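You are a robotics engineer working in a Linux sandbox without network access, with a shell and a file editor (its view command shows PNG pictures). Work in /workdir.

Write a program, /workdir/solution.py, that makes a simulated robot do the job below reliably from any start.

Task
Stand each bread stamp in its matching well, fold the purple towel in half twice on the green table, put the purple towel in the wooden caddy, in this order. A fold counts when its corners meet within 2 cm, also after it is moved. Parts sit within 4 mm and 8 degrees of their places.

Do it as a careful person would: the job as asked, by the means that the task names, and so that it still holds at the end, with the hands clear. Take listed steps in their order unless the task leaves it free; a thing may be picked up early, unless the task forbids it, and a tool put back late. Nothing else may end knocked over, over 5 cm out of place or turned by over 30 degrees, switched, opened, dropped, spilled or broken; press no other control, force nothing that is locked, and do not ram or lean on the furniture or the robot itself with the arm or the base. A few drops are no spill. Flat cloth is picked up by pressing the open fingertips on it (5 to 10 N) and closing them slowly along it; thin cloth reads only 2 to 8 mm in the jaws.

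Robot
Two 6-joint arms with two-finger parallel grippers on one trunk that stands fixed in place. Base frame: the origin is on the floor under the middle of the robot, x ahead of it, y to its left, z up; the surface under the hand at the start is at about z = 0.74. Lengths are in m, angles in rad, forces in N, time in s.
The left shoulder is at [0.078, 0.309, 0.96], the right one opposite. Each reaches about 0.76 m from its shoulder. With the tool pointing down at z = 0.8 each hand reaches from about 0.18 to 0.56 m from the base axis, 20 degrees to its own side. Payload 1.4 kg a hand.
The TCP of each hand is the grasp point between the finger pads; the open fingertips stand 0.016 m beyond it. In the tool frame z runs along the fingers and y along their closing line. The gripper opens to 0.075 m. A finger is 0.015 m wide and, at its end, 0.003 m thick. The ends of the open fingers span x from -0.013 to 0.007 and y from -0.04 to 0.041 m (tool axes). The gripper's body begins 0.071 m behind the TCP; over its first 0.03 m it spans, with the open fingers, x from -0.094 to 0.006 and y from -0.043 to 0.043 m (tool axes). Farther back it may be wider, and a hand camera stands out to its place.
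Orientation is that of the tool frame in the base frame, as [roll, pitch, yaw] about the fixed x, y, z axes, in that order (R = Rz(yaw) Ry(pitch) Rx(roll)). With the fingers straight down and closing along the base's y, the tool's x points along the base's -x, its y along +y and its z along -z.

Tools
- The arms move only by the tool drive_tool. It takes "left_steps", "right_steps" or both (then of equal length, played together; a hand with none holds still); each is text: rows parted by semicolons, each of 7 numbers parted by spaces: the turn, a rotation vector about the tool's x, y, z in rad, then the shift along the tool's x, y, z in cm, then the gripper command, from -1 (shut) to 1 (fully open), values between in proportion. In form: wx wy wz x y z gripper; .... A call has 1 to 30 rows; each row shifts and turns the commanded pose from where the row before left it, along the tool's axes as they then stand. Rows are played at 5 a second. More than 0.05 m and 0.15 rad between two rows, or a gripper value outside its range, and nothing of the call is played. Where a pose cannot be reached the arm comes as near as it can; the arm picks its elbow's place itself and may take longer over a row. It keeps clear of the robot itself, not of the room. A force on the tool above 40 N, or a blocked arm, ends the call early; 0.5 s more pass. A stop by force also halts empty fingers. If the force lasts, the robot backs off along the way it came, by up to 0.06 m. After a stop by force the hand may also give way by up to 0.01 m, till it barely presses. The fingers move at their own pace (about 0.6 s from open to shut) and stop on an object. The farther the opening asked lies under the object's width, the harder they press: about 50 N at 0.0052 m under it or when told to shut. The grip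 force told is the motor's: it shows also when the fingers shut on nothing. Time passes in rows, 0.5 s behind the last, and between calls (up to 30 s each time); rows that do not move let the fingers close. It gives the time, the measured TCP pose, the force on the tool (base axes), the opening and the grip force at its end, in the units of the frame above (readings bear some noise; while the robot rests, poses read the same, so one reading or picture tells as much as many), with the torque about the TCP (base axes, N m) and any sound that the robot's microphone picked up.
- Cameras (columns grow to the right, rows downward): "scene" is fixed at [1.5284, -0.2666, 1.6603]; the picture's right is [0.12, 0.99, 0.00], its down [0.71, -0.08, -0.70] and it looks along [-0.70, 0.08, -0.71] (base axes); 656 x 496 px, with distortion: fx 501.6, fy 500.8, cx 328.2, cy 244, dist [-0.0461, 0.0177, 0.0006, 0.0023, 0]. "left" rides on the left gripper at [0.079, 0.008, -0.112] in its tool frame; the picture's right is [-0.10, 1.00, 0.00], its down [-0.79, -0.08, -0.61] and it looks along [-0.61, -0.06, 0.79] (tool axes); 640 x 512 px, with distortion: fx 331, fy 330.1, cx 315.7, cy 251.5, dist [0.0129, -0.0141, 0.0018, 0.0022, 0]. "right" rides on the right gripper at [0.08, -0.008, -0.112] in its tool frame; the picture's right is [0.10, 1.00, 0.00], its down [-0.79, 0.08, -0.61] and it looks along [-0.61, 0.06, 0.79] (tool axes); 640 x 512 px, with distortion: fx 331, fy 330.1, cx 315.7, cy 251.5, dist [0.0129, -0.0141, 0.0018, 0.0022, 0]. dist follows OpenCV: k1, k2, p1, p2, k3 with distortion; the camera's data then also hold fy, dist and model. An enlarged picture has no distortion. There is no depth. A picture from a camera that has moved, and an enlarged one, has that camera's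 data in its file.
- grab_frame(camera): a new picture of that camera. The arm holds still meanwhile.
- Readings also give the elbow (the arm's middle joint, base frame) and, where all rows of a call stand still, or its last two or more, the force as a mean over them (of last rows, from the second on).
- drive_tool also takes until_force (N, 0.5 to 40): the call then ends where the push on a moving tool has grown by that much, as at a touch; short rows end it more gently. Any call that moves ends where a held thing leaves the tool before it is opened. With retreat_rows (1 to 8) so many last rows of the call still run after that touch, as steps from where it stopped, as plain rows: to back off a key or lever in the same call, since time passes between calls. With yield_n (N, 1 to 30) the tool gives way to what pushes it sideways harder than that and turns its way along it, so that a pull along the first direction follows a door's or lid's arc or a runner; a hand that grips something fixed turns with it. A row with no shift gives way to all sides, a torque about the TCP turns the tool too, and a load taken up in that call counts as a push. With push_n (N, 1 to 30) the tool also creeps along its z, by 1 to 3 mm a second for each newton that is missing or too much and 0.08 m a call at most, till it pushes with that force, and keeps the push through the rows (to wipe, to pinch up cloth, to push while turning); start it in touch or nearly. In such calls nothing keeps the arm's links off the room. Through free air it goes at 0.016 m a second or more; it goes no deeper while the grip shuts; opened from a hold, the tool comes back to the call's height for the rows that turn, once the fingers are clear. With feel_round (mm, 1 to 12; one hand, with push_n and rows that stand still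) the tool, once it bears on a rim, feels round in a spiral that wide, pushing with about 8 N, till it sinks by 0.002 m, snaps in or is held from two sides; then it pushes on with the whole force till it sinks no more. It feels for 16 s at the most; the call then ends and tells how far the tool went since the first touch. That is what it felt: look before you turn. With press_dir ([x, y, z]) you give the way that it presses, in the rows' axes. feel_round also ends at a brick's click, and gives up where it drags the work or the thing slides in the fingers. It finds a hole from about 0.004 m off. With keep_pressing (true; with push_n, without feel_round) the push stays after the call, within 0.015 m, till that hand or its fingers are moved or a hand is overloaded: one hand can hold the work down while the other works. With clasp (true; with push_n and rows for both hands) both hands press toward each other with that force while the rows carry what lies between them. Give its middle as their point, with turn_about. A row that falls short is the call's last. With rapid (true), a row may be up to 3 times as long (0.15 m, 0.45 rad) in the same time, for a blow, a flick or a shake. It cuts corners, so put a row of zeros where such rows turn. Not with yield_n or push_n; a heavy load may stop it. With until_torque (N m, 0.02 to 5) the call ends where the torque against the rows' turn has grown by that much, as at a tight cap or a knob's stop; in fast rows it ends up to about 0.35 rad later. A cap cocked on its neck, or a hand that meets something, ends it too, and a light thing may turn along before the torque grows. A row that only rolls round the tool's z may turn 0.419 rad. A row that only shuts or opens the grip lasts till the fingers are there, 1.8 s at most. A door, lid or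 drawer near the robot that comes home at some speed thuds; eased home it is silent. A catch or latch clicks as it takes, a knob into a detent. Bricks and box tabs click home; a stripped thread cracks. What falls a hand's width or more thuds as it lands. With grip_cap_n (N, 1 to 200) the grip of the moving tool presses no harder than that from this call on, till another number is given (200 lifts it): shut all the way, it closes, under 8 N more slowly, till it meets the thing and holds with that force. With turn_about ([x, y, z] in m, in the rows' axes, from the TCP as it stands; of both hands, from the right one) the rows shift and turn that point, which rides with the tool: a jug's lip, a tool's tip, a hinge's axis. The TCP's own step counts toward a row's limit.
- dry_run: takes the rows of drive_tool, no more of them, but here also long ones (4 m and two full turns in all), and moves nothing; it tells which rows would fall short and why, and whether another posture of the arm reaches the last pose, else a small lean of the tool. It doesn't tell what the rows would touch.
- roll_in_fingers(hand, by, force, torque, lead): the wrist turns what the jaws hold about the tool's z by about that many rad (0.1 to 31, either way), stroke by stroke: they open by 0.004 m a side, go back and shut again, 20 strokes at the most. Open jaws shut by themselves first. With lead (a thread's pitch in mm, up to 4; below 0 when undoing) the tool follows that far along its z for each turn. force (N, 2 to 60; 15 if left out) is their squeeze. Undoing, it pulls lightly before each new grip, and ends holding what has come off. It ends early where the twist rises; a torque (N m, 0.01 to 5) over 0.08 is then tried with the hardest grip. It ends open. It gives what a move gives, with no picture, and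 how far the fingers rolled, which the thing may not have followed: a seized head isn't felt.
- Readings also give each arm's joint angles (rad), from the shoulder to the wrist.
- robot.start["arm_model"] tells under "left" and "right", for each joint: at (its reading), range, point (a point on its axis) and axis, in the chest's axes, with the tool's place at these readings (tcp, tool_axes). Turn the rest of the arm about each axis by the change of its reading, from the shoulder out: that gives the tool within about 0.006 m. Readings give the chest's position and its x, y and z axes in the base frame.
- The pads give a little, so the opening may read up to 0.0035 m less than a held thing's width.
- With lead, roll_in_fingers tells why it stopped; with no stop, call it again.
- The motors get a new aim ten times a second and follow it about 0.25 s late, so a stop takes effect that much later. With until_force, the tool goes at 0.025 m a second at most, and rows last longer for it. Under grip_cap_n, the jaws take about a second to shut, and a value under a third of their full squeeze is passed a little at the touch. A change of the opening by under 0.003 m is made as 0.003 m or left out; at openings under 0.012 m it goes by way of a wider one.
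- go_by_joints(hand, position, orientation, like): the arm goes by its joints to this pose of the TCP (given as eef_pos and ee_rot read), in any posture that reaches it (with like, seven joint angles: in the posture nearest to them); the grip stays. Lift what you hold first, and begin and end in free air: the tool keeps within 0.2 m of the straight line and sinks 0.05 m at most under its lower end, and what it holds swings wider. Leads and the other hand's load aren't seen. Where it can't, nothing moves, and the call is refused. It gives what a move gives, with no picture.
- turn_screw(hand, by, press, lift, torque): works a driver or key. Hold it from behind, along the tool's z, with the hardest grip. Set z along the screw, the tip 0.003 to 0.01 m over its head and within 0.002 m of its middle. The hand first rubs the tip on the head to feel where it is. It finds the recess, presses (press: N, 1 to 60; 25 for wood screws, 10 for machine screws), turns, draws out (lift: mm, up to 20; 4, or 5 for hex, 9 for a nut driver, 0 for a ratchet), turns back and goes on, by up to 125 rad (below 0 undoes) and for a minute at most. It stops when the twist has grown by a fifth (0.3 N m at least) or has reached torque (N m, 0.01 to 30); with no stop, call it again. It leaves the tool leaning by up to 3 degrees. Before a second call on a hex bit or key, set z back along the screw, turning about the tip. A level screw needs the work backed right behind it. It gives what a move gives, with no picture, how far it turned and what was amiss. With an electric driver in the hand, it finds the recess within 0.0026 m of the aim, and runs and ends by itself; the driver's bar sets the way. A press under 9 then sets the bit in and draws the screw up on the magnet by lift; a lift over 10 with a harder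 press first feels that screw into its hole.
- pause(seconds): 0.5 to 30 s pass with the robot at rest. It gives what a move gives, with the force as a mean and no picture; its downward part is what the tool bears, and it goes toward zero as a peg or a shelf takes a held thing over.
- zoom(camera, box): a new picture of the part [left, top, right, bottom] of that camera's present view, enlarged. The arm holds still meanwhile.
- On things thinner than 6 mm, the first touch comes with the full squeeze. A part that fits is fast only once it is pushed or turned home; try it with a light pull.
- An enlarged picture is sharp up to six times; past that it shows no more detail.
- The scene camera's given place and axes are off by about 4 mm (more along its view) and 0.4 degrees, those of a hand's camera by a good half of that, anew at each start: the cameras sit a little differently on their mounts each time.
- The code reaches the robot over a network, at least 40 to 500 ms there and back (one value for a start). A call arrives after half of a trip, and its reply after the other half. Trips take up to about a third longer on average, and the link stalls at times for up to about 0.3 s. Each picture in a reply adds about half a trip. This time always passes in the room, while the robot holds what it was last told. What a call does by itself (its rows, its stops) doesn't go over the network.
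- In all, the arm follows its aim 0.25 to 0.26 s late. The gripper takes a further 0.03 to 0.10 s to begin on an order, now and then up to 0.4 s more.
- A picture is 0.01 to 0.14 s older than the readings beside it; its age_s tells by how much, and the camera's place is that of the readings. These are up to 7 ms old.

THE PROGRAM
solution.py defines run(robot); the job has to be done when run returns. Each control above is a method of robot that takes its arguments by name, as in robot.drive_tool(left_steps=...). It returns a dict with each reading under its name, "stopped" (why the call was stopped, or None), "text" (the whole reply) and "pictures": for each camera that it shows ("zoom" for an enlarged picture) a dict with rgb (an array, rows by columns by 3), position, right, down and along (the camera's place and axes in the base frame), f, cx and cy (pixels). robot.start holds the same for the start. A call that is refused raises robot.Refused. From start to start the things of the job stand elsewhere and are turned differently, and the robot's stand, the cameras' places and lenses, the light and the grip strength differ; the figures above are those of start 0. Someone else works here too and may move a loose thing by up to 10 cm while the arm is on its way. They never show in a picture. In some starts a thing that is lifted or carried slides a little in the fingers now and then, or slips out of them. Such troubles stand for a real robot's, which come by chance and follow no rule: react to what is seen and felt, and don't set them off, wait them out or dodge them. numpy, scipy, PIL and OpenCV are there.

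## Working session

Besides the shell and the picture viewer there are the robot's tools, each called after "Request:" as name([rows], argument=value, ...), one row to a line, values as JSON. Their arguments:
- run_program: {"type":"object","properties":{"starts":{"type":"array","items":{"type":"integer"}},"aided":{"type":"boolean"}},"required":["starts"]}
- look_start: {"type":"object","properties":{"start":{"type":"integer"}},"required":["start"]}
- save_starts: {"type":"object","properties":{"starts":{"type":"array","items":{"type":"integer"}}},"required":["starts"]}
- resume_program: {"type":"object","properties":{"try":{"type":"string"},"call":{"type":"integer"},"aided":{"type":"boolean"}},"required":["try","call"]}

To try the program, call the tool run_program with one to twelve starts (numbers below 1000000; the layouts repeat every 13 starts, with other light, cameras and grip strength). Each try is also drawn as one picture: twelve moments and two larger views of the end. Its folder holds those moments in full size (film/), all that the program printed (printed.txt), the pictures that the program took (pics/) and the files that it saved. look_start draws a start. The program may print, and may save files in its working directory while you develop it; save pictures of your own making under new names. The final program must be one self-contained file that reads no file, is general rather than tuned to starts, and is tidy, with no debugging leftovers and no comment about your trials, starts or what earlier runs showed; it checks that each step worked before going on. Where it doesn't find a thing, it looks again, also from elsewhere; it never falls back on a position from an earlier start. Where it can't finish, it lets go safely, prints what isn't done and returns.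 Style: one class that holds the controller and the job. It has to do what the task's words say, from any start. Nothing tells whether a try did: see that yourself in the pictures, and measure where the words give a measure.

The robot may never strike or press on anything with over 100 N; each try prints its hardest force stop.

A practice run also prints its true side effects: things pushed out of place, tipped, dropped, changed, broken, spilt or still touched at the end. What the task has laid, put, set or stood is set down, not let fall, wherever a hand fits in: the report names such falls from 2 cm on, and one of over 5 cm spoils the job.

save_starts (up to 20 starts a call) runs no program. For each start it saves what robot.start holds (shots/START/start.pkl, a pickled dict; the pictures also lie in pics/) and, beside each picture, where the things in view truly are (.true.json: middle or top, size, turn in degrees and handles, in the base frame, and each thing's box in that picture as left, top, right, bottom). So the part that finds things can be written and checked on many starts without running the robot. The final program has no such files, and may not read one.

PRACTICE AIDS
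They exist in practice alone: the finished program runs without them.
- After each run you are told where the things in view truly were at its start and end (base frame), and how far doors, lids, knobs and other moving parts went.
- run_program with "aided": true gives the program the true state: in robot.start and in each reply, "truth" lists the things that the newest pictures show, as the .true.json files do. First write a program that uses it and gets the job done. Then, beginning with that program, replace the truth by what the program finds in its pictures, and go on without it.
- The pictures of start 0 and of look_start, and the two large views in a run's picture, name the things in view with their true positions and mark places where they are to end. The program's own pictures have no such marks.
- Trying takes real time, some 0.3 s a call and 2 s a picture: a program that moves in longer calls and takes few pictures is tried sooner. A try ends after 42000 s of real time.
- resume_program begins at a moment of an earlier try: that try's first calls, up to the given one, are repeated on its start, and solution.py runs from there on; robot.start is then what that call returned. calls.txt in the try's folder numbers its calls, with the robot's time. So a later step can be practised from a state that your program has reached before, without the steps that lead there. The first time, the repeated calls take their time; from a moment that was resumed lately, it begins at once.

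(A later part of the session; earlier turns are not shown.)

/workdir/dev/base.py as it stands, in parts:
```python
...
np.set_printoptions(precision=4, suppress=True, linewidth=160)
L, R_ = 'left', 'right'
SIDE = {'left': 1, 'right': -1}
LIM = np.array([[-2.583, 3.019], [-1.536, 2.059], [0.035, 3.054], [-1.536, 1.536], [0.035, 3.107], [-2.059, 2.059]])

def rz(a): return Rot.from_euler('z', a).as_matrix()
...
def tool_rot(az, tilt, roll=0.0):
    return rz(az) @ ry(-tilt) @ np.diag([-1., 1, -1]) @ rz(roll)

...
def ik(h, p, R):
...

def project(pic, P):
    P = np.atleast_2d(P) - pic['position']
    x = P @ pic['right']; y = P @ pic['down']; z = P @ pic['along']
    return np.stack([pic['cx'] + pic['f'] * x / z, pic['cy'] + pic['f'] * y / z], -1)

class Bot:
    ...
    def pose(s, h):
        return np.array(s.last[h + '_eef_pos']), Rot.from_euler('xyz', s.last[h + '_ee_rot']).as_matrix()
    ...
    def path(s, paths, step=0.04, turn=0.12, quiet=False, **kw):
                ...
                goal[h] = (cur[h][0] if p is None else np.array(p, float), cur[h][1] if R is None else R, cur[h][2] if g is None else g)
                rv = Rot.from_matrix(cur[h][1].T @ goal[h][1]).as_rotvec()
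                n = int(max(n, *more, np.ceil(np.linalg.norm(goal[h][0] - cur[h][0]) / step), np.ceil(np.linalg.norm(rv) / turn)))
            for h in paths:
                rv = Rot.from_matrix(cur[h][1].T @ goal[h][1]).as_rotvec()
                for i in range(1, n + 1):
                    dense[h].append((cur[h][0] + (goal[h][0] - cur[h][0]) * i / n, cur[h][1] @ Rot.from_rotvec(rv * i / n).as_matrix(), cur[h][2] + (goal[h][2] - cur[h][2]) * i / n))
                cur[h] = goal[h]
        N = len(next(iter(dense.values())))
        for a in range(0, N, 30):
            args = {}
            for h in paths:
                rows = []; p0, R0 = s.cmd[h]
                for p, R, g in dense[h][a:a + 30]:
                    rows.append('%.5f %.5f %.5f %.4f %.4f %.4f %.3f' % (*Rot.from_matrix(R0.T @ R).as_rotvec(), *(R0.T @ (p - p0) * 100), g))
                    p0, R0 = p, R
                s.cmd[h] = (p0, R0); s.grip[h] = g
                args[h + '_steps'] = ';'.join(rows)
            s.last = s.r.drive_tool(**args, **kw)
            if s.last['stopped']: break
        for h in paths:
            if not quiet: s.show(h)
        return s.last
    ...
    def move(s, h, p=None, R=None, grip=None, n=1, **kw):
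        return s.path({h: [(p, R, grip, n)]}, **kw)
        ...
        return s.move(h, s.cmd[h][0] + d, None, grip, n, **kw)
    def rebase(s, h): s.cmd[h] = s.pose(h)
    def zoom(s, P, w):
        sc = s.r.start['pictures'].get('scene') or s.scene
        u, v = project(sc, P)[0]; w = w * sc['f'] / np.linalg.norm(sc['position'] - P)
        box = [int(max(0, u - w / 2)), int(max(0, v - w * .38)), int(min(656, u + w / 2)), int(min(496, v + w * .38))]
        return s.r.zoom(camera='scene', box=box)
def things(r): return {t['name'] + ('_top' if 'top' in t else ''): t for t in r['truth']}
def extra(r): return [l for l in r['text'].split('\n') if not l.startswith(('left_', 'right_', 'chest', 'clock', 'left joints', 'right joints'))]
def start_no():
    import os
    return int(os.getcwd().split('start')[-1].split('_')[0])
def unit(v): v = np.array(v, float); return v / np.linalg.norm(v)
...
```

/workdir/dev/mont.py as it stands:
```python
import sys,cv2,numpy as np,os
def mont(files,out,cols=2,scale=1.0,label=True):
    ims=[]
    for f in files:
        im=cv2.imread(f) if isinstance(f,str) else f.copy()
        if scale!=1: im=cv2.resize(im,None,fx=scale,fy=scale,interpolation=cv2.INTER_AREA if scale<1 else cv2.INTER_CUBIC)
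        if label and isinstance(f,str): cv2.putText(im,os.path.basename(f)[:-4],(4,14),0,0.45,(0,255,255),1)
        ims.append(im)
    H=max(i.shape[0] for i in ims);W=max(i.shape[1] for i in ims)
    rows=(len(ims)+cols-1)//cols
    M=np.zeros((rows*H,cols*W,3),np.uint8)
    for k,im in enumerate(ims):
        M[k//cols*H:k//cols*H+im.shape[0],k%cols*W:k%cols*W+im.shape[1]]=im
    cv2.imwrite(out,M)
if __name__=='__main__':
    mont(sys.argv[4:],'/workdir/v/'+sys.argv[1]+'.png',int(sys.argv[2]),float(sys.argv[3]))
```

Request:
run_program(starts=[1,14,27,40], aided=true)

```text
start 1: the program ran to its end; ended at 38 s after 14 calls; force stops 0; side effects: none; picture: runs/005_start1/film.png
truly, at the start (base frame, m): wooden caddy middle [0.47, 0.19, 0.755], turned 90.0 degrees; smallest bread stamp middle [0.485, 0.365, 0.796], turned 10.0 degrees; small bread stamp middle [0.645, 0.518, 0.755], turned 162.0 degrees; medium bread stamp middle [0.356, 0.4, 0.796], turned 90.0 degrees; large bread stamp middle [0.46, 0.422, 0.796], turned 12.0 degrees; largest bread stamp middle [0.56, 0.421, 0.796], turned -45.0 degrees; purple towel middle [0.446, -0.283, 0.741], its own corners [[0.595, -0.039, 0.741], [0.278, -0.057, 0.742], [0.301, -0.518, 0.741], [0.618, -0.5, 0.741]], 100% lying open; green table top [0.67, 0.07, 0.74], turned 90.0 degrees; wooden caddy top [0.47, 0.154, 0.748], turned 90.0 degrees; stamp board middle [0.49, 0.4, 0.745], turned 90.0 degrees
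truly, at the end (base frame, m): wooden caddy middle [0.47, 0.19, 0.755], turned 90.0 degrees; smallest bread stamp middle [0.485, 0.365, 0.796], turned 10.0 degrees; small bread stamp middle [0.645, 0.518, 0.755], turned 162.0 degrees; medium bread stamp middle [0.356, 0.4, 0.796], turned 90.0 degrees; large bread stamp middle [0.46, 0.422, 0.796], turned 12.0 degrees; largest bread stamp middle [0.56, 0.421, 0.796], turned -45.0 degrees; purple towel middle [0.421, -0.132, 0.746], its own corners [[0.368, -0.074, 0.741], [0.5, -0.104, 0.761], [0.24, -0.225, 0.675], [0.492, -0.33, 0.741]], 48% lying open; green table top [0.67, 0.07, 0.74], turned 90.0 degrees; wooden caddy top [0.47, 0.154, 0.748], turned 90.0 degrees
truly, parts that move: noodle machine crank turns from 0 (shut) to 360 (open) degrees: -0 at the start, -0 to -0 on the way, -0 at the end
8 
r t 18.1 [ 0.3155 -0.4988  0.7568] err [ 1.7 -5.6 -8.2] [-1.4 -0.1 -0. ] dq [ -2.  24.   0. -39.  19.  -0.] F [-0.7, 0.8, 10.8] w 0.0018 3.5 
l t 20.4 [ 0.2914 -0.0807  0.7821] err [ -4.6   5.3 -37.8] [1.2 0.9 0.1] dq [  2.  50.  65. -91.  -0.   2.] F [0.3, 0.3, -2.0] w 0.0026 7.6 stopped in row 4 (right hand): the held thing left the tool; the commanded pose is now the measured one
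r t 20.4 [ 0.312  -0.4955  0.7932] err [ -3.5   3.3 -23.6] [ 0.8  0.9 -0. ] dq [  1.  54.  29. -63.  -3.   1.] F [1.3, -0.2, -2.2] w 0.001 0.1 stopped in row 4 (right hand): the held thing left the tool; the commanded pose is now the measured one
l t 25.5 [ 0.3297 -0.078   1.0761] err [-0.3  1.  -1.9] [ 0.2  0.3 -0.3] dq [-1. -5. 14. -4. -4. -4.] F [5.4, -4.5, 2.6] w 0.0026 7.7 
r t 25.5 [ 0.3304 -0.4506  1.0758] err [ 0.4  0.4 -2.2] [-0.1  0.2 -0.2] dq [ 5. -2. 10. -9.  7.  7.] F [-1.1, 3.0, -3.3] w 0.001 0.2 
TOWEL hang [[0.288, -0.041, 0.826], [0.334, -0.08, 1.044], [0.204, -0.23, 0.706], [0.493, -0.329, 0.741]] d01,02,03,12,13,23 [226. 239. 364. 392. 423. 307.] top 1.076 open 0.46
l t 30.6 [ 0.4956 -0.0803  0.9047] err [ 0.6 -1.3  4.7] [-0.  -0.3  0.2] dq [  2.  16. -50.  28.   5.   3.] F [-2.1, 0.2, 1.2] w 0.0026 7.6 
r t 30.6 [ 0.4934 -0.4504  0.9007] err [-1.6  0.6  0.7] [0.3 0.2 0. ] dq [-2. -3.  2.  7. -3. -2.] F [-3.9, 1.4, -1.3] w 0.001 0.0 
TOWEL laid [[0.368, -0.073, 0.741], [0.5, -0.081, 0.872], [0.24, -0.223, 0.676], [0.492, -0.33, 0.741]] d01,02,03,12,13,23 [186. 208. 285. 355. 281. 281.] top 0.904 open 0.46
l t 32.8 [ 0.4986 -0.0807  0.9027] err [ 55.6  -1.7 143.7] [-16.4 -20.2   0. ] dq [ -59. -320.   99. -233.   -7.  -56.] F [-4.2, 2.9, -0.3] w 0.0026 7.5 
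r t 32.8 [ 0.5106 -0.4515  0.898 ] err [ 67.6  -0.5 139. ] [  0.  -26.2  -0. ] dq [  -9. -346.   39. -127. -152.   24.] F [-5.0, 1.6, -0.4] w 0.001 0.1 
TOWEL down [[0.368, -0.073, 0.741], [0.503, -0.082, 0.87], [0.242, -0.223, 0.676], [0.492, -0.33, 0.741]] d01,02,03,12,13,23 [187. 206. 285. 354. 280. 280.] top 0.902 open 0.46
l t 36.5 [ 0.3853 -0.0276  1.0638] err [ -7.7  51.4 104.8] [-16.8 -19.9  -0.3] dq [ -48. -750.  921. -632.   26.  -66.] F [2.7, -2.8, 2.4] w 0.0356 0.0 
r t 36.5 [ 0.3815 -0.4516  1.0554] err [-11.5  -0.6  96.4] [ -0.2 -25.7   0.1] dq [-117. -382.  155. -167. -229.  -35.] F [0.6, 0.3, -1.4] w 0.0359 0.0 
TOWEL released [[0.368, -0.074, 0.741], [0.5, -0.104, 0.761], [0.24, -0.225, 0.675], [0.492, -0.33, 0.741]] d01,02,03,12,13,23 [137. 209. 284. 299. 227. 281.] top 0.813 open 0.48

start 14: the program ran to its end; ended at 27 s after 14 calls; force stops 0; side effects: none; picture: runs/005_start14/film.png
truly, at the start (base frame, m): wooden caddy middle [0.47, 0.19, 0.755], turned 90.0 degrees; smallest bread stamp middle [0.485, 0.365, 0.796], turned 10.0 degrees; small bread stamp middle [0.645, 0.518, 0.755], turned 162.0 degrees; medium bread stamp middle [0.356, 0.4, 0.796], turned 90.0 degrees; large bread stamp middle [0.46, 0.422, 0.796], turned 12.0 degrees; largest bread stamp middle [0.56, 0.421, 0.796], turned -45.0 degrees; purple towel middle [0.446, -0.283, 0.741], its own corners [[0.595, -0.039, 0.741], [0.278, -0.057, 0.742], [0.301, -0.518, 0.741], [0.618, -0.5, 0.741]], 100% lying open; green table top [0.67, 0.07, 0.74], turned 90.0 degrees; wooden caddy top [0.47, 0.154, 0.748], turned 90.0 degrees; stamp board middle [0.49, 0.4, 0.745], turned 90.0 degrees
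truly, at the end (base frame, m): wooden caddy middle [0.47, 0.19, 0.755], turned 90.0 degrees; smallest bread stamp middle [0.485, 0.365, 0.796], turned 10.0 degrees; small bread stamp middle [0.645, 0.518, 0.755], turned 162.0 degrees; medium bread stamp middle [0.356, 0.4, 0.796], turned 90.0 degrees; large bread stamp middle [0.46, 0.422, 0.796], turned 12.0 degrees; largest bread stamp middle [0.56, 0.421, 0.796], turned -45.0 degrees; purple towel middle [0.419, -0.395, 0.749], its own corners [[0.488, -0.187, 0.741], [0.254, -0.327, 0.682], [0.549, -0.501, 0.748], [0.348, -0.535, 0.741]], 50% lying open; green table top [0.67, 0.07, 0.74], turned 90.0 degrees; wooden caddy top [0.47, 0.154, 0.748], turned 90.0 degrees; noodle machine crank middle [0.576, -0.844, 0.927], turned to -0.0 degrees (shut 0.0, open 360.0)
truly, parts that move: noodle machine crank turns from 0 (shut) to 360 (open) degrees: -0 at the start, -0 to -0 on the way, -0 at the end
0014 3.1 
r t 13.0 [ 0.3269 -0.5035  0.756 ] err [ 2.6 -0.8 -9. ] [ 0.3 -0.5  0.2] dq [ -1.  30.  -5. -28. -11.  -5.] F [-0.2, 0.5, 10.3] w 0.0028 8.4 
l t 15.0 [ 0.3025 -0.0668  0.7879] err [ -0.7   3.4 -32.5] [ 0.4  0.2 -0.1] dq [ -3.  34.  69. -96.   0.  -4.] F [-0.7, -0.1, 0.2] w 0.0009 0.1 stopped in row 4 (left hand): the held thing left the tool; the commanded pose is now the measured one
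r t 15.0 [ 0.3269 -0.501   0.7952] err [  0.    2.5 -20.8] [ 0.4  0.1 -0.1] dq [  3.  44.  30. -66.  -4.   4.] F [0.5, 0.6, -0.7] w 0.0028 7.8 stopped in row 4 (left hand): the held thing left the tool; the commanded pose is now the measured one
l t 18.3 [ 0.3316 -0.0497  1.0463] err [ 1.6  1.3 -3.7] [ 0.3  0.6 -0.1] dq [-8.  6.  4.  0. -9. -6.] F [-1.3, 3.5, -3.3] w 0.0009 0.0 
r t 18.3 [ 0.3302 -0.4791  1.0463] err [ 0.2 -0.1 -3.7] [ 0.   1.  -0.2] dq [ 8.  7.  2.  1. 16.  6.] F [4.1, -2.7, 1.3] w 0.0028 8.6 
TOWEL hang [[0.493, -0.191, 0.741], [0.23, -0.303, 0.685], [0.341, -0.495, 1.015], [0.322, -0.528, 0.769]] d01,02,03,12,13,23 [291. 437. 379. 398. 257. 249.] top 1.044 open 0.45
l t 22.4 [ 0.4932 -0.0501  0.8761] err [-1.8  0.9  4.1] [0.3 0.1 0.3] dq [ 3. -7. -4. 15.  6.  5.] F [-4.2, 3.9, -1.8] w 0.0009 0.1 
r t 22.4 [ 0.4915 -0.4778  0.8724] err [-3.5  1.2  0.4] [0.1 0.4 0. ] dq [-1. -9. 10.  7.  1. -2.] F [-3.4, 2.2, 0.0] w 0.0028 7.9 
TOWEL laid [[0.493, -0.191, 0.741], [0.243, -0.296, 0.674], [0.499, -0.496, 0.841], [0.333, -0.527, 0.741]] d01,02,03,12,13,23 [279. 321. 372. 365. 257. 196.] top 0.87 open 0.47
l t 23.7 [ 0.5421 -0.0516  0.8671] err [ 88.1  -0.6 108.1] [-16.2 -19.7   0.3] dq [ -99. -229.   72. -289.    2.  -94.] F [-3.4, 1.5, 0.4] w 0.0009 0.1 
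r t 23.7 [ 0.5459 -0.4785  0.8627] err [ 91.9   0.5 103.7] [  0.  -25.4   0.2] dq [  23. -174.  -34. -190. -206.   59.] F [-2.3, 1.5, 0.6] w 0.0028 7.8 
TOWEL down [[0.488, -0.187, 0.741], [0.26, -0.334, 0.687], [0.552, -0.498, 0.83], [0.35, -0.536, 0.74]] d01,02,03,12,13,23 [277. 330. 375. 364. 227. 224.] top 0.859 open 0.49
l t 26.4 [ 0.4312 -0.0001  1.0277] err [27.2 50.9 68.7] [-16.5 -19.4  -0. ] dq [ -96. -713. 1038. -782.   28. -112.] F [4.3, -5.0, 2.4] w 0.0359 0.1 
r t 26.4 [ 0.4191 -0.4795  1.0205] err [15.1 -0.5 61.5] [ -0.3 -24.7  -0.2] dq [ -85. -252.  221. -318. -272.   12.] F [1.0, 0.6, -3.3] w 0.0359 0.1 
TOWEL released [[0.488, -0.187, 0.741], [0.254, -0.327, 0.682], [0.549, -0.501, 0.748], [0.348, -0.535, 0.741]] d01,02,03,12,13,23 [279. 320. 375. 349. 236. 204.] top 0.785 open 0.5

start 27: the program ran to its end; ended at 26 s after 14 calls; force stops 0; side effects: none; picture: runs/005_start27/film.png
truly, at the start (base frame, m): wooden caddy middle [0.47, 0.19, 0.755], turned 90.0 degrees; smallest bread stamp middle [0.485, 0.365, 0.796], turned 10.0 degrees; small bread stamp middle [0.645, 0.518, 0.755], turned 162.0 degrees; medium bread stamp middle [0.356, 0.4, 0.796], turned 90.0 degrees; large bread stamp middle [0.46, 0.422, 0.796], turned 12.0 degrees; largest bread stamp middle [0.56, 0.421, 0.796], turned -45.0 degrees; purple towel middle [0.446, -0.283, 0.741], its own corners [[0.595, -0.039, 0.741], [0.278, -0.057, 0.742], [0.301, -0.518, 0.741], [0.618, -0.5, 0.741]], 100% lying open; green table top [0.67, 0.07, 0.74], turned 90.0 degrees; wooden caddy top [0.47, 0.154, 0.748], turned 90.0 degrees; stamp board middle [0.49, 0.4, 0.745], turned 90.0 degrees
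truly, at the end (base frame, m): wooden caddy middle [0.47, 0.19, 0.755], turned 90.0 degrees; smallest bread stamp middle [0.485, 0.365, 0.796], turned 10.0 degrees; small bread stamp middle [0.645, 0.518, 0.755], turned 162.0 degrees; medium bread stamp middle [0.356, 0.4, 0.796], turned 90.0 degrees; large bread stamp middle [0.46, 0.422, 0.796], turned 12.0 degrees; largest bread stamp middle [0.56, 0.421, 0.796], turned -45.0 degrees; purple towel middle [0.446, -0.283, 0.741], its own corners [[0.595, -0.039, 0.741], [0.278, -0.057, 0.742], [0.301, -0.518, 0.741], [0.618, -0.5, 0.741]], 100% lying open; green table top [0.67, 0.07, 0.74], turned 90.0 degrees; wooden caddy top [0.47, 0.154, 0.748], turned 90.0 degrees
truly, parts that move: noodle machine crank turns from 0 (shut) to 360 (open) degrees: -0 at the start, -0 to -0 on the way, -0 at the end
.    4.] F [-2.6, 3.0, -1.7] w 0.036 0.1 
l t 7.0 [ 0.3025 -0.0721  0.8866] err [ -0.7   7.5 121.6] [0.4 0.3 0.5] dq [  -8. -119. -262.  389.    0.    0.] F [2.3, -2.2, 0.3] w 0.0 42.6 
r t 7.0 [ 0.3222 -0.4929  0.8935] err [ -1.6  -0.2 128.5] [-0.2  0.1  0. ] dq [   0. -264. -207.  471.    3.    1.] F [0.2, -0.4, 0.9] w 0.0 43.4 
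l t 9.2 [ 0.3018 -0.0713  0.9182] err [ -0.7   0.8 -28.4] [-0.5 -0.4  0. ] dq [   0. -149.  401. -264.    0.   -0.] F [-4.9, 6.3, -3.0] w 0.0 42.7 
r t 9.2 [ 0.3217 -0.4931  0.9334] err [ -0.5  -0.2 -20.1] [ 0.1  0.3 -0.1] dq [ -1.  15.  64. -72.  -1.   2.] F [-1.1, 0.9, -0.6] w 0.0 42.9 
l t 13.7 [ 0.3305 -0.0744  1.0691] err [ 0.5 -0.8  1.1] [-0.5  0.1 -0.1] dq [-3. -2. -0. -5. -7. -2.] F [-3.4, 6.5, -4.0] w 0.0 42.9 
r t 13.7 [ 0.331  -0.4551  1.0695] err [1.  1.3 1.5] [-0.2 -0.   0.2] dq [ 6.  2. -8.  4.  3.  3.] F [3.9, -2.6, 2.6] w 0.0 42.5 
TOWEL hang [[0.595, -0.039, 0.741], [0.278, -0.057, 0.742], [0.301, -0.518, 0.741], [0.618, -0.5, 0.741]] d01,02,03,12,13,23 [318. 562. 462. 462. 558. 318.] top 0.742 open 1.0
l t 18.9 [ 0.4957 -0.0755  0.8981] err [ 0.7 -1.9  8.1] [-0.6 -0.9  0.3] dq [  3.   2. -34.  14.   5.   5.] F [-3.7, 2.9, 0.9] w 0.0 42.9 
r t 18.9 [ 0.4927 -0.4565  0.8942] err [-2.3 -0.1  4.2] [ 0.1 -0.4  0.4] dq [ -4. -16.   8.   4.  -7.  -8.] F [-4.7, 1.7, -0.1] w 0.0 42.9 
TOWEL laid [[0.595, -0.039, 0.741], [0.278, -0.057, 0.742], [0.301, -0.518, 0.741], [0.618, -0.5, 0.741]] d01,02,03,12,13,23 [318. 562. 462. 462. 558. 318.] top 0.742 open 1.0
l t 20.7 [ 0.4971 -0.076   0.8965] err [-132.4   -2.4  137.5] [-16.9 -20.8   0.3] dq [ 128. -304.   46. -210.   17.  127.] F [-1.7, 1.9, 0.0] w 0.0 43.2 
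r t 20.7 [ 0.5132 -0.4586  0.8943] err [-116.3   -2.2  135.3] [ -0.  -26.6   0.3] dq [ -98. -990. 1322. -779. -136.  -72.] F [-6.8, 2.6, -0.6] w 0.0 43.5 
TOWEL down [[0.595, -0.039, 0.741], [0.278, -0.057, 0.742], [0.301, -0.518, 0.741], [0.618, -0.5, 0.741]] d01,02,03,12,13,23 [318. 562. 462. 462. 558. 318.] top 0.742 open 1.0
l t 24.7 [ 0.3839 -0.0203  1.0559] err [-195.6   53.3   96.9] [-17.3 -19.9  -0.5] dq [ 188. -828.  912. -518.   83.  159.] F [0.6, -0.6, -1.2] w 0.036 0.0 
r t 24.7 [ 0.3825 -0.4579  1.0514] err [-197.    -1.5   92.4] [ -0.3 -26.3  -0.2] dq [ -235. -1253.  1540.  -699.  -229.  -150.] F [2.2, -1.2, 1.1] w 0.036 0.0 
TOWEL released [[0.595, -0.039, 0.741], [0.278, -0.057, 0.742], [0.301, -0.518, 0.741], [0.618, -0.5, 0.741]] d01,02,03,12,13,23 [318. 562. 462. 462. 558. 318.] top 0.742 open 1.0

start 40: the program ran to its end; ended at 27 s after 14 calls; force stops 0; side effects: none; picture: runs/005_start40/film.png
truly, at the start (base frame, m): wooden caddy middle [0.47, 0.19, 0.755], turned 90.0 degrees; smallest bread stamp middle [0.485, 0.365, 0.796], turned 10.0 degrees; small bread stamp middle [0.645, 0.518, 0.755], turned 162.0 degrees; medium bread stamp middle [0.356, 0.4, 0.796], turned 90.0 degrees; large bread stamp middle [0.46, 0.422, 0.796], turned 12.0 degrees; largest bread stamp middle [0.56, 0.421, 0.796], turned -45.0 degrees; purple towel middle [0.446, -0.283, 0.741], its own corners [[0.595, -0.039, 0.741], [0.278, -0.057, 0.742], [0.301, -0.518, 0.741], [0.618, -0.5, 0.741]], 100% lying open; green table top [0.67, 0.07, 0.74], turned 90.0 degrees; wooden caddy top [0.47, 0.154, 0.748], turned 90.0 degrees; stamp board middle [0.49, 0.4, 0.745], turned 90.0 degrees
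truly, at the end (base frame, m): wooden caddy middle [0.47, 0.19, 0.755], turned 90.0 degrees; smallest bread stamp middle [0.485, 0.365, 0.796], turned 10.0 degrees; small bread stamp middle [0.645, 0.518, 0.755], turned 162.0 degrees; medium bread stamp middle [0.356, 0.4, 0.796], turned 90.0 degrees; large bread stamp middle [0.46, 0.422, 0.796], turned 12.0 degrees; largest bread stamp middle [0.56, 0.421, 0.796], turned -45.0 degrees; purple towel middle [0.443, -0.284, 0.741], its own corners [[0.592, -0.04, 0.741], [0.283, -0.06, 0.742], [0.3, -0.516, 0.741], [0.614, -0.501, 0.741]], 100% lying open; green table top [0.67, 0.07, 0.74], turned 90.0 degrees; wooden caddy top [0.47, 0.154, 0.748], turned 90.0 degrees; noodle machine crank middle [0.576, -0.844, 0.927], turned to -0.0 degrees (shut 0.0, open 360.0)
truly, parts that move: noodle machine crank turns from 0 (shut) to 360 (open) degrees: -0 at the start, -0 to -0 on the way, -0 at the end
.2] w 0.0 25.6 
r t 12.7 [ 0.3191 -0.5041  0.7562] err [ 1.8 -1.  -8.8] [-0.1 -0.4  0. ] dq [ -1.  25.   2. -33.  -4.  -1.] F [-1.6, 0.0, 9.3] w 0.0 14.2 
l t 14.3 [ 0.2965 -0.0687  0.7826] err [ -1.1   4.1 -37.9] [ 0.9  0.5 -0.1] dq [ -2.  54.  57. -92.  -1.  -2.] F [-1.2, -1.2, -1.6] w 0.0 25.5 stopped in row 4 (right hand): the held thing left the tool; the commanded pose is now the measured one
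r t 14.3 [ 0.3188 -0.5015  0.7914] err [ -0.3   2.6 -24.8] [0.3 0.4 0.1] dq [  6.  55.  32. -78.  -1.   3.] F [1.2, -1.4, -2.9] w 0.0 14.8 stopped in row 4 (right hand): the held thing left the tool; the commanded pose is now the measured one
l t 18.1 [ 0.3307 -0.0522  1.0605] err [ 0.7 -1.2 -3.5] [ 0.4  0.6 -0.2] dq [ -3.  13. -10.   7.  -9.  -5.] F [-2.5, 4.5, -4.6] w 0.0 25.3 
r t 18.1 [ 0.3298 -0.4777  1.0605] err [-0.2  1.3 -3.5] [ 0.2  0.5 -0.2] dq [ 5. -3. 14. -5.  7.  6.] F [-1.3, 2.9, -3.2] w 0.0 14.0 
TOWEL hang [[0.592, -0.04, 0.741], [0.283, -0.06, 0.742], [0.3, -0.516, 0.741], [0.614, -0.501, 0.741]] d01,02,03,12,13,23 [310. 558. 462. 456. 551. 314.] top 0.742 open 1.0
l t 22.5 [ 0.4914 -0.0502  0.8892] err [-3.6  0.8  3.2] [0.3 0.  0.2] dq [  5. -13.  10.   8.   7.   6.] F [-4.4, 4.5, -1.7] w 0.0 25.5 
r t 22.5 [ 0.4935 -0.48    0.8874] err [-1.5 -1.   1.4] [ 0.2 -0.  -0.1] dq [-4. -2. -1.  6. -2. -0.] F [-6.0, 3.6, -1.3] w 0.0 14.5 
TOWEL laid [[0.592, -0.04, 0.741], [0.283, -0.06, 0.742], [0.3, -0.516, 0.741], [0.614, -0.501, 0.741]] d01,02,03,12,13,23 [310. 558. 462. 456. 551. 314.] top 0.742 open 1.0
l t 24.0 [ 0.5413 -0.0517  0.8927] err [-88.7  -0.7 133.7] [-17.  -20.9   0.2] dq [  83. -276.   43. -237.    3.   85.] F [-1.8, 2.1, 0.8] w 0.0 25.6 
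r t 24.0 [ 0.5497 -0.4784  0.8846] err [-80.3   0.6 125.6] [ -0.1 -26.2   0. ] dq [-117. -774. 1057. -694. -208.  -74.] F [-6.8, 3.0, -1.1] w 0.0 14.6 
TOWEL down [[0.592, -0.04, 0.741], [0.283, -0.06, 0.742], [0.3, -0.516, 0.741], [0.614, -0.501, 0.741]] d01,02,03,12,13,23 [310. 558. 462. 456. 551. 314.] top 0.742 open 1.0
l t 27.0 [0.428  0.0006 1.0477] err [-152.    51.6   88.7] [-16.8 -19.8  -0.2] dq [ 133. -806.  970. -601.   67.  112.] F [2.4, -2.5, 2.3] w 0.022 0.1 
r t 27.0 [ 0.4216 -0.4796  1.0413] err [-158.4   -0.6   82.3] [  0.2 -25.4   0.2] dq [-278. -996. 1364. -705. -320. -180.] F [4.6, -3.6, 1.6] w 0.022 0.0 
TOWEL released [[0.592, -0.04, 0.741], [0.283, -0.06, 0.742], [0.3, -0.516, 0.741], [0.614, -0.501, 0.741]] d01,02,03,12,13,23 [310. 558. 462. 456. 551. 314.] top 0.742 open 1.0
```

```bash
cd /workdir; for s in 1 14 27 40; do echo == $s; head -4 runs/005_start$s/printed.txt | cut -c1-250; ls -l --time-style=full-iso runs/005_start$s/ | awk '{print $7,$9}' | grep -E 'solution|printed|film$'; done; cat runs/005_start27/calls.txt | tr '\n' ';'; python dev/mont.py a 3 0.7 $(ls runs/005_start1/pics/*.png | grep -v 000_ | head -3) $(ls runs/005_start14/pics/*.png | grep -v 000_ | head -3) $(ls runs/005_start40/pics/*.png | grep -v 000_ | head -3)
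```

```text
== 1
TOWEL  [[0.595, -0.039, 0.741], [0.278, -0.057, 0.742], [0.301, -0.518, 0.741], [0.618, -0.5, 0.741]] d01,02,03,12,13,23 [318. 562. 462. 462. 558. 318.] top 0.742 open 1.0
l t 5.1 [ 0.294  -0.0813  0.7682] err [ 0.8 -1.1  3.2] [-0.1  0.1 -0.2] dq [  0.   1. -16.  15.  -4.  -4.] F [-1.4, 1.2, 1.0] w 0.0359 0.1 
r t 5.1 [ 0.3141 -0.4938  0.7674] err [ 0.3 -0.6  2.4] [-0.2 -0.   0.1] dq [ 2. -6. -4.  6.  3. -0.] F [0.2, 0.6, 1.3] w 0.0354 0.0 
l t 18.1 [ 0.296  -0.086   0.7599] err [ 2.8 -5.8 -5.1] [-1.3 -0.1 -0. ] dq [ -2.  16. -11. -25. -12.  -2.] F [1.2, 0.9, 9.4] w 0.0034 10.8 
06:42:46.746014776 film
06:42:29.618014053 printed.txt
06:34:08.891158909 solution.py
== 14
TOWEL  [[0.595, -0.039, 0.741], [0.278, -0.057, 0.742], [0.301, -0.518, 0.741], [0.618, -0.5, 0.741]] d01,02,03,12,13,23 [318. 562. 462. 462. 558. 318.] top 0.742 open 1.0
l t 4.8 [ 0.3039 -0.0697  0.7689] err [ 1.2 -0.1  3.9] [-0.1 -0.2  0.6] dq [-2. -6. -5.  8.  2.  9.] F [2.3, -3.3, 0.8] w 0.0361 0.0 
r t 4.8 [ 0.325  -0.5039  0.7662] err [ 0.7 -1.2  1.2] [-0.2 -0.1  0.4] dq [ 1. -1. -5.  2.  0. -7.] F [0.2, -0.1, 0.5] w 0.0361 0.0 
l t 13.0 [ 0.3032 -0.0702  0.7604] err [ 0.5 -0.6 -4.6] [ 0.  -0.2  0.3] dq [ -0.  10.   2. -13.   3.   6.] F [-0.5, -0.2, 8.7] w 0.0014 3.1 
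06:40:37.606009329 film
06:40:20.054008589 printed.txt
06:34:09.004862890 solution.py
== 27
TOWEL  [[0.595, -0.039, 0.741], [0.278, -0.057, 0.742], [0.301, -0.518, 0.741], [0.618, -0.5, 0.741]] d01,02,03,12,13,23 [318. 562. 462. 462. 558. 318.] top 0.742 open 1.0
l t 3.8 [ 0.3041 -0.0728  0.9175] err [  0.9   6.8 152.5] [-0.3 -0.1  0.7] dq [ -10.  -98. -424.  517.   -2.    0.] F [-5.5, 7.3, -2.7] w 0.036 0.1 
r t 3.8 [ 0.321  -0.4915  0.9171] err [ -2.8   1.2 152.1] [-0.   0.6 -0.1] dq [   2. -287. -273.  568.    5.    4.] F [-2.6, 3.0, -1.7] w 0.036 0.1 
l t 7.0 [ 0.3025 -0.0721  0.8866] err [ -0.7   7.5 121.6] [0.4 0.3 0.5] dq [  -8. -119. -262.  389.    0.    0.] F [2.3, -2.2, 0.3] w 0.0 42.6 
06:35:42.797996894 film
06:35:24.733996133 printed.txt
06:34:06.326217344 solution.py
== 40
TOWEL  [[0.595, -0.039, 0.741], [0.278, -0.057, 0.742], [0.301, -0.518, 0.741], [0.618, -0.5, 0.741]] d01,02,03,12,13,23 [318. 562. 462. 462. 558. 318.] top 0.742 open 1.0
l t 4.8 [ 0.2974 -0.0717  0.7707] err [ 1.7 -1.7  5.7] [-0.1 -0.2  0.2] dq [ -1.  -3. -18.  17.   2.   2.] F [-1.4, 2.2, 0.7] w 0.022 0.1 
r t 4.8 [ 0.3179 -0.5035  0.767 ] err [ 0.6 -0.4  2. ] [-0.1 -0.2  0.1] dq [-1. -6. -2.  5. -2. -1.] F [-2.4, 1.2, 1.6] w 0.022 0.0 
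l t 12.7 [ 0.2976 -0.0728  0.7605] err [ 1.9 -2.8 -4.5] [-0.3 -0.4  0.1] dq [  1.  14.  -9. -14.   3.   2.] F [-1.0, 0.1, 9.2] w 0.0 25.6 
06:37:45.714002079 film
06:37:29.882001411 printed.txt
06:34:07.164200983 solution.py
1 3.8 s drive_tool;2 7.0 s drive_tool;3 7.4 s zoom;4 9.2 s drive_tool;5 9.7 s grab_frame;6 10.4 s grab_frame;7 13.7 s drive_tool;8 14.2 s zoom;9 18.9 s drive_tool;10 19.3 s zoom;11 20.7 s drive_tool;12 21.1 s zoom;13 24.7 s drive_tool;14 25.2 s zoom;
```

View /workdir/v/a.png

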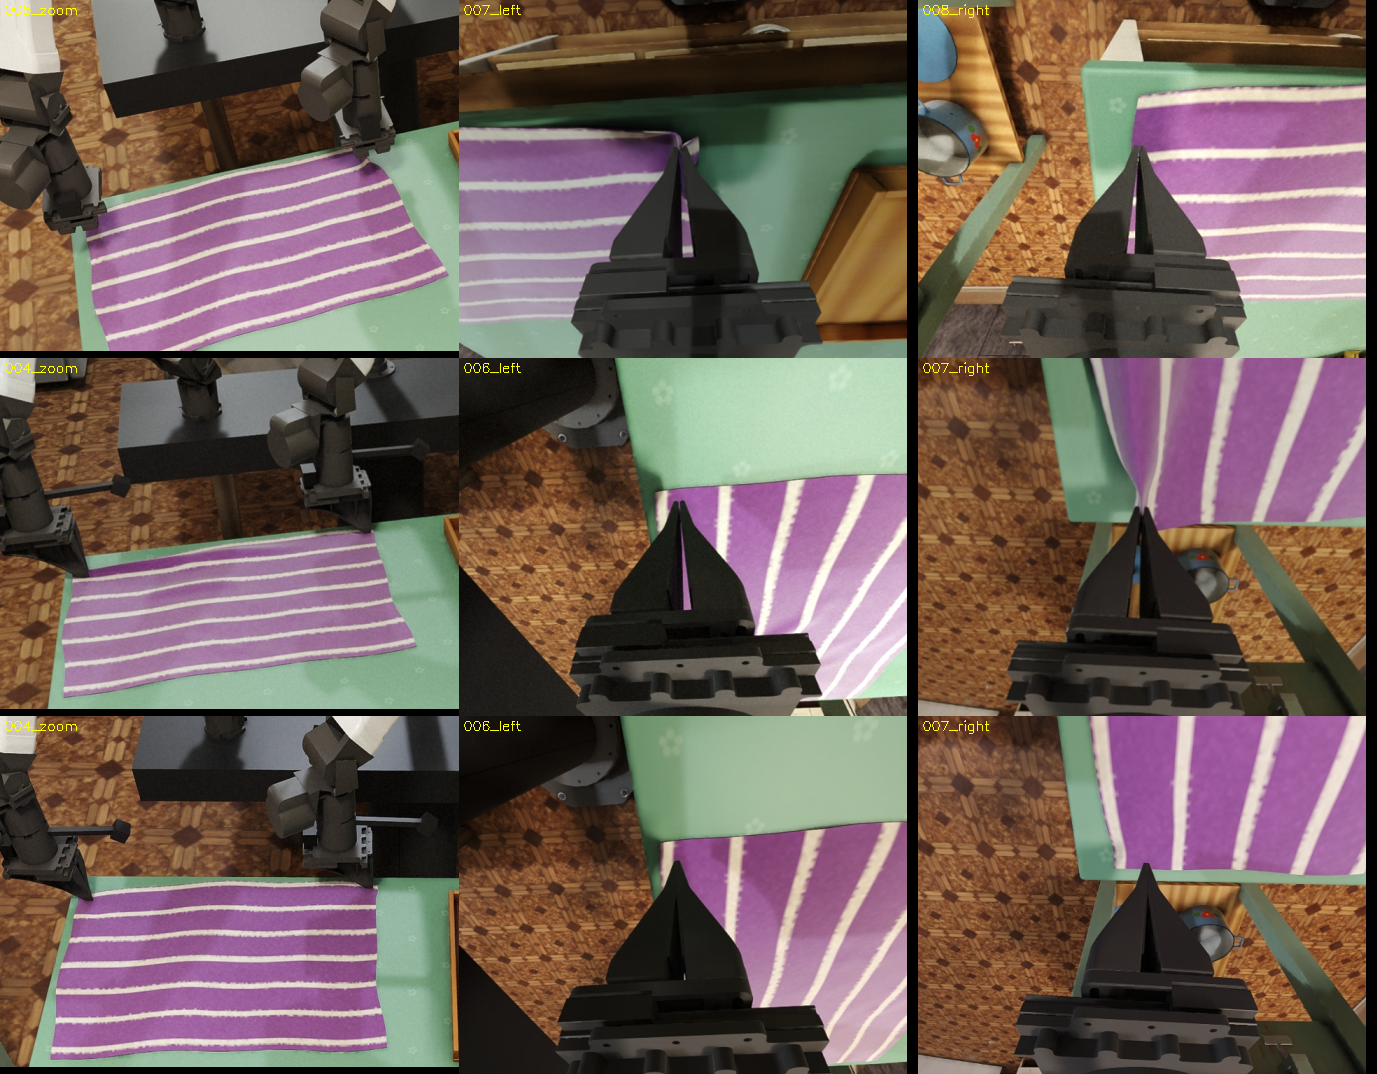

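```bash
cd /workdir; python - <<'EOF'
s=open('dev/base.py').read()
s=s.replace("L, R_ = 'left', 'right'","""L, R_ = 'left', 'right'
import builtins
def print(*a):
    with open('log.txt', 'a') as f: builtins.print(*a, file=f)""")
s=s.replace("""            s.last = s.r.drive_tool(**args, **kw)
            if s.last['stopped']: break""","""            s.last = s.r.drive_tool(**args, **kw)
            if extra(s.last): print('  TEXT', extra(s.last), [k for k in s.last if not k.startswith(('left_', 'right_', 'chest', 'clock'))])
            if s.last['stopped']: break""")
s=s.replace("""        N = len(next(iter(dense.values())))
""","""        N = len(next(iter(dense.values())))
        for h in paths:
            bad = [k for k, (p, R, g) in enumerate(dense[h]) if not ok(h, p, R)]
            if bad: print('  UNREACH', h, bad, ik(h, *dense[h][bad[0]][:2]))
""")
s=s.replace("def project(pic","""def ok(h, p, R, m=0.0):
    q, sp = ik(h, p, R)
    return sp > m * 0.1 and (q > LIM[:, 0] + m).all() and (q < LIM[:, 1] - m).all()

def project(pic""")
s=s.replace("    def rebase(","""    def grab(s, h):
        p = s.r.grab_frame(camera=h)['pictures'][h]
        p = dict(p, q=s.q(h), pose=s.pose(h), cmd=s.cmd[h], hand=h); s.log.append(p); return p
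    def rebase(""")
open('dev/base.py','w').write(s)
EOF
cat dev/base.py > solution.py; cat >> solution.py <<'EOF'

def run(robot):
    b = Bot(robot); rng = np.random.default_rng(start_no())
    c = np.array(things(robot.start)['wooden caddy']['centre'])
    for P, w in ((c, 0.42), (c + [0, 0.1, 0], 0.3)):
        b.log.append(dict(b.zoom(P, w)['pictures']['zoom'], hand='zoom'))
    cam = np.array([0.079, 0, -0.112]); look = np.array([-0.38, 0, 0.92])
    for h in (L, R_):
        if h == R_: b.move(L, [0.3, 0.45, 0.98], tool_rot(0.3, 0.3))
        n = 0
        while n < (14 if h == L else 10):
            p = np.array([rng.uniform(0.25, 0.6), rng.uniform(-0.05, 0.5) if h == L else rng.uniform(-0.35, 0.1), rng.uniform(0.89, 1.02)])
            az = np.arctan2(c[1] - p[1], c[0] + 0.1 - p[0]) + rng.uniform(-0.9, 0.9)
            R = Rot.from_rotvec(rng.normal(size=3) * 0.22).as_matrix() @ tool_rot(az, 0.1)
            d = c + [0, 0.04, 0] - (p + R @ cam)
            if unit(d) @ (R @ look) < 0.93 or not ok(h, p, R, 0.08): continue
            p0, R0 = b.cmd[h]; rv = Rot.from_matrix(R0.T @ R).as_rotvec()
            if not all(ok(h, p0 + (p - p0) * t, R0 @ Rot.from_rotvec(rv * t).as_matrix(), 0.02) for t in np.linspace(0.1, 1, 10)): continue
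            b.move(h, p, R, step=0.048, turn=0.145); b.grab(h); n += 1
    pickle.dump((b.log, robot.start['truth']), open('log.pkl', 'wb'))
EOF
```

```text
(no output)
```

Request:
run_program(starts=[1,15,9], aided=true)

```text
start 1: the program ran to its end; ended at 83 s after 51 calls; force stops 0; side effects: none; picture: runs/006_start1/film.png
truly, at the start (base frame, m): wooden caddy middle [0.47, 0.19, 0.755], turned 90.0 degrees; smallest bread stamp middle [0.485, 0.365, 0.796], turned 10.0 degrees; small bread stamp middle [0.645, 0.518, 0.755], turned 162.0 degrees; medium bread stamp middle [0.356, 0.4, 0.796], turned 90.0 degrees; large bread stamp middle [0.46, 0.422, 0.796], turned 12.0 degrees; largest bread stamp middle [0.56, 0.421, 0.796], turned -45.0 degrees; purple towel middle [0.446, -0.283, 0.741], its own corners [[0.595, -0.039, 0.741], [0.278, -0.057, 0.742], [0.301, -0.518, 0.741], [0.618, -0.5, 0.741]], 100% lying open; green table top [0.67, 0.07, 0.74], turned 90.0 degrees; wooden caddy top [0.47, 0.154, 0.748], turned 90.0 degrees; stamp board middle [0.49, 0.4, 0.745], turned 90.0 degrees
truly, at the end (base frame, m): wooden caddy middle [0.47, 0.19, 0.755], turned 90.0 degrees; smallest bread stamp middle [0.485, 0.365, 0.796], turned 10.0 degrees; small bread stamp middle [0.645, 0.518, 0.755], turned 162.0 degrees; medium bread stamp middle [0.356, 0.4, 0.796], turned 90.0 degrees; large bread stamp middle [0.46, 0.422, 0.796], turned 12.0 degrees; largest bread stamp middle [0.56, 0.421, 0.796], turned -45.0 degrees; purple towel middle [0.446, -0.283, 0.741], its own corners [[0.595, -0.039, 0.741], [0.278, -0.057, 0.742], [0.301, -0.518, 0.741], [0.618, -0.5, 0.741]], 100% lying open; green table top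 [0.67, 0.07, 0.74], turned 90.0 degrees; wooden caddy top [0.47, 0.154, 0.748], turned 90.0 degrees; stamp board middle [0.49, 0.4, 0.745], turned 90.0 degrees

start 15: the program ran to its end; ended at 53 s after 51 calls; force stops 0; side effects: none; picture: runs/006_start15/film.png
truly, at the start (base frame, m): wooden caddy middle [0.47, 0.19, 0.755], turned 90.0 degrees; smallest bread stamp middle [0.493, 0.373, 0.796], turned -91.0 degrees; small bread stamp middle [0.628, 0.4, 0.796], turned 91.0 degrees; medium bread stamp middle [0.335, 0.413, 0.796], turned -56.0 degrees; large bread stamp middle [0.475, 0.545, 0.759], turned 2.0 degrees; largest bread stamp middle [0.557, 0.398, 0.796], turned 91.0 degrees; purple towel middle [0.407, -0.353, 0.736], its own corners [[0.596, -0.142, 0.741], [0.281, -0.104, 0.742], [0.254, -0.528, 0.69], [0.536, -0.535, 0.675]], 93% lying open; green table top [0.67, 0.07, 0.74], turned 90.0 degrees; wooden caddy top [0.47, 0.154, 0.748], turned 90.0 degrees; stamp board middle [0.493, 0.396, 0.745], turned 91.0 degrees; iron middle [0.43, 0.95, 0.935], turned 90.0 degrees; creased white napkin middle [0.129, 0.951, 0.86], its own corners [[0.283, 0.813, 0.86], [0.286, 1.075, 0.86], [-0.017, 1.083, 0.86], [-0.02, 0.821, 0.86]], 100% lying open
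truly, at the end (base frame, m): wooden caddy middle [0.47, 0.19, 0.755], turned 90.0 degrees; smallest bread stamp middle [0.493, 0.373, 0.796], turned -91.0 degrees; small bread stamp middle [0.628, 0.4, 0.796], turned 91.0 degrees; medium bread stamp middle [0.335, 0.413, 0.796], turned -56.0 degrees; large bread stamp middle [0.475, 0.545, 0.759], turned 2.0 degrees; largest bread stamp middle [0.557, 0.398, 0.796], turned 91.0 degrees; purple towel middle [0.407, -0.353, 0.736], its own corners [[0.596, -0.142, 0.741], [0.281, -0.104, 0.742], [0.254, -0.528, 0.69], [0.536, -0.535, 0.675]], 93% lying open; green table top [0.67, 0.07, 0.74], turned 90.0 degrees; wooden caddy top [0.47, 0.154, 0.748], turned 90.0 degrees; stamp board middle [0.493, 0.396, 0.745], turned 91.0 degrees

start 9: the program ran to its end; ended at 51 s after 51 calls; force stops 0; side effects: none; picture: runs/006_start9/film.png
truly, at the start (base frame, m): wooden caddy middle [0.52, 0.19, 0.755], turned 90.0 degrees; smallest bread stamp middle [0.471, 0.505, 0.754], turned -179.0 degrees; small bread stamp middle [0.665, 0.386, 0.796], turned -93.0 degrees; medium bread stamp middle [0.406, 0.4, 0.796], turned 90.0 degrees; large bread stamp middle [0.482, 0.37, 0.796], turned 176.0 degrees; largest bread stamp middle [0.574, 0.397, 0.796], turned -87.0 degrees; purple towel middle [0.511, -0.349, 0.738], its own corners [[0.709, -0.145, 0.741], [0.397, -0.094, 0.742], [0.321, -0.546, 0.73], [0.633, -0.539, 0.675]], 96% lying open; green table top [0.72, 0.07, 0.74], turned 90.0 degrees; wooden caddy top [0.52, 0.154, 0.748], turned 90.0 degrees; stamp board middle [0.54, 0.4, 0.745], turned 90.0 degrees
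truly, at the end (base frame, m): wooden caddy middle [0.52, 0.19, 0.755], turned 90.0 degrees; smallest bread stamp middle [0.471, 0.505, 0.754], turned -179.0 degrees; small bread stamp middle [0.665, 0.386, 0.796], turned -93.0 degrees; medium bread stamp middle [0.406, 0.4, 0.796], turned 90.0 degrees; large bread stamp middle [0.482, 0.37, 0.796], turned 176.0 degrees; largest bread stamp middle [0.574, 0.397, 0.796], turned -87.0 degrees; purple towel middle [0.511, -0.349, 0.738], its own corners [[0.709, -0.145, 0.741], [0.397, -0.094, 0.742], [0.321, -0.546, 0.73], [0.633, -0.539, 0.675]], 96% lying open; green table top [0.72, 0.07, 0.74], turned 90.0 degrees; wooden caddy top [0.52, 0.154, 0.748], turned 90.0 degrees; stamp board middle [0.54, 0.4, 0.745], turned 90.0 degrees
```

```bash
cd /workdir; cut -c1-150 runs/006_start1/log.txt | head -12;  python dev/mont.py a 6 0.36 $(ls runs/006_start1/pics/*.png | grep -v '000_\|zoom')
```

```text
l t 3.8 [0.3919 0.2534 0.8941] err [-1.3  1.1  0.5] [-0.4  0.5 -0.2] dq [ -7.  -1.  -2.   7. -10.  -8.] F [-2.3, -0.4, 0.1] w 0.0749 0.1 
l t 6.1 [0.3574 0.2021 0.9072] err [ 1.3  2.7 -0.2] [0.3 0.  0.6] dq [-6.  2. -4.  3.  6.  3.] F [2.9, -0.4, -0.6] w 0.0749 0.1 
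l t 9.2 [0.348  0.2176 1.0152] err [-0.1  0.7 -2.3] [ 0.2  0.4 -0.2] dq [ 0.  7.  0.  0.  2. -4.] F [-2.3, -0.5, -3.3] w 0.0749 0.0 
l t 13.4 [0.3051 0.4835 0.957 ] err [-1.1  0.  -0.1] [0.1 0.1 0.3] dq [-1. -3.  4. -3.  3.  5.] F [-1.0, -2.0, -0.7] w 0.0749 0.0 
l t 16.7 [0.3127 0.1672 0.8913] err [ 0.2 -0.7  0.5] [-0.3 -0.  -0.2] dq [-0. -3.  0. -3. -4. -2.] F [-0.5, 0.5, 1.4] w 0.0749 0.0 
l t 19.4 [0.3841 0.3485 0.9754] err [ 1.  -0.4  0.4] [ 0.1 -0.4  0.3] dq [ 1.  0. -0. -5.  4.  6.] F [0.5, -0.3, -0.9] w 0.0749 0.0 
l t 22.0 [0.3425 0.3695 0.9803] err [ 2.3 -0.2 -0.4] [ 0.4 -0.   0.3] dq [ 7.  7. -5. -5.  9. 11.] F [-0.1, -1.0, -0.4] w 0.0749 0.1 
l t 26.3 [0.4092 0.2727 0.9988] err [-0.4  0.1 -0.4] [ 0.1  0.1 -0.1] dq [ 1.  1. -1.  2.  2. -2.] F [-2.4, -0.7, -0.5] w 0.0749 0.1 
l t 29.1 [0.486  0.2638 0.9141] err [-0.1 -0.   3.5] [-0.6 -0.2  0.3] dq [-4. -5. -6.  7. -9.  2.] F [0.9, 0.1, 0.7] w 0.0749 0.0 
l t 32.8 [0.2793 0.4608 0.9693] err [ 0.6  1.1 -1.6] [-0.2  0.1  0.4] dq [-4.  8. -1. -4. -3.  1.] F [-1.0, -4.0, -2.5] w 0.0749 0.1 
l t 36.3 [0.4724 0.289  0.8977] err [ 1.3 -0.   3.5] [-0.4 -0.2 -0.1] dq [ -3.  -1. -11.   8.  -7.  -2.] F [-7.3, 0.0, -0.4] w 0.0749 0.0 
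l t 39.7 [0.3721 0.3633 0.8975] err [-0.2 -2.1 -1. ] [-0.3  0.2 -0.1] dq [ 3.  4. -1.  2. -5.  4.] F [5.4, 0.7, 0.7] w 0.0749 0.1 
```

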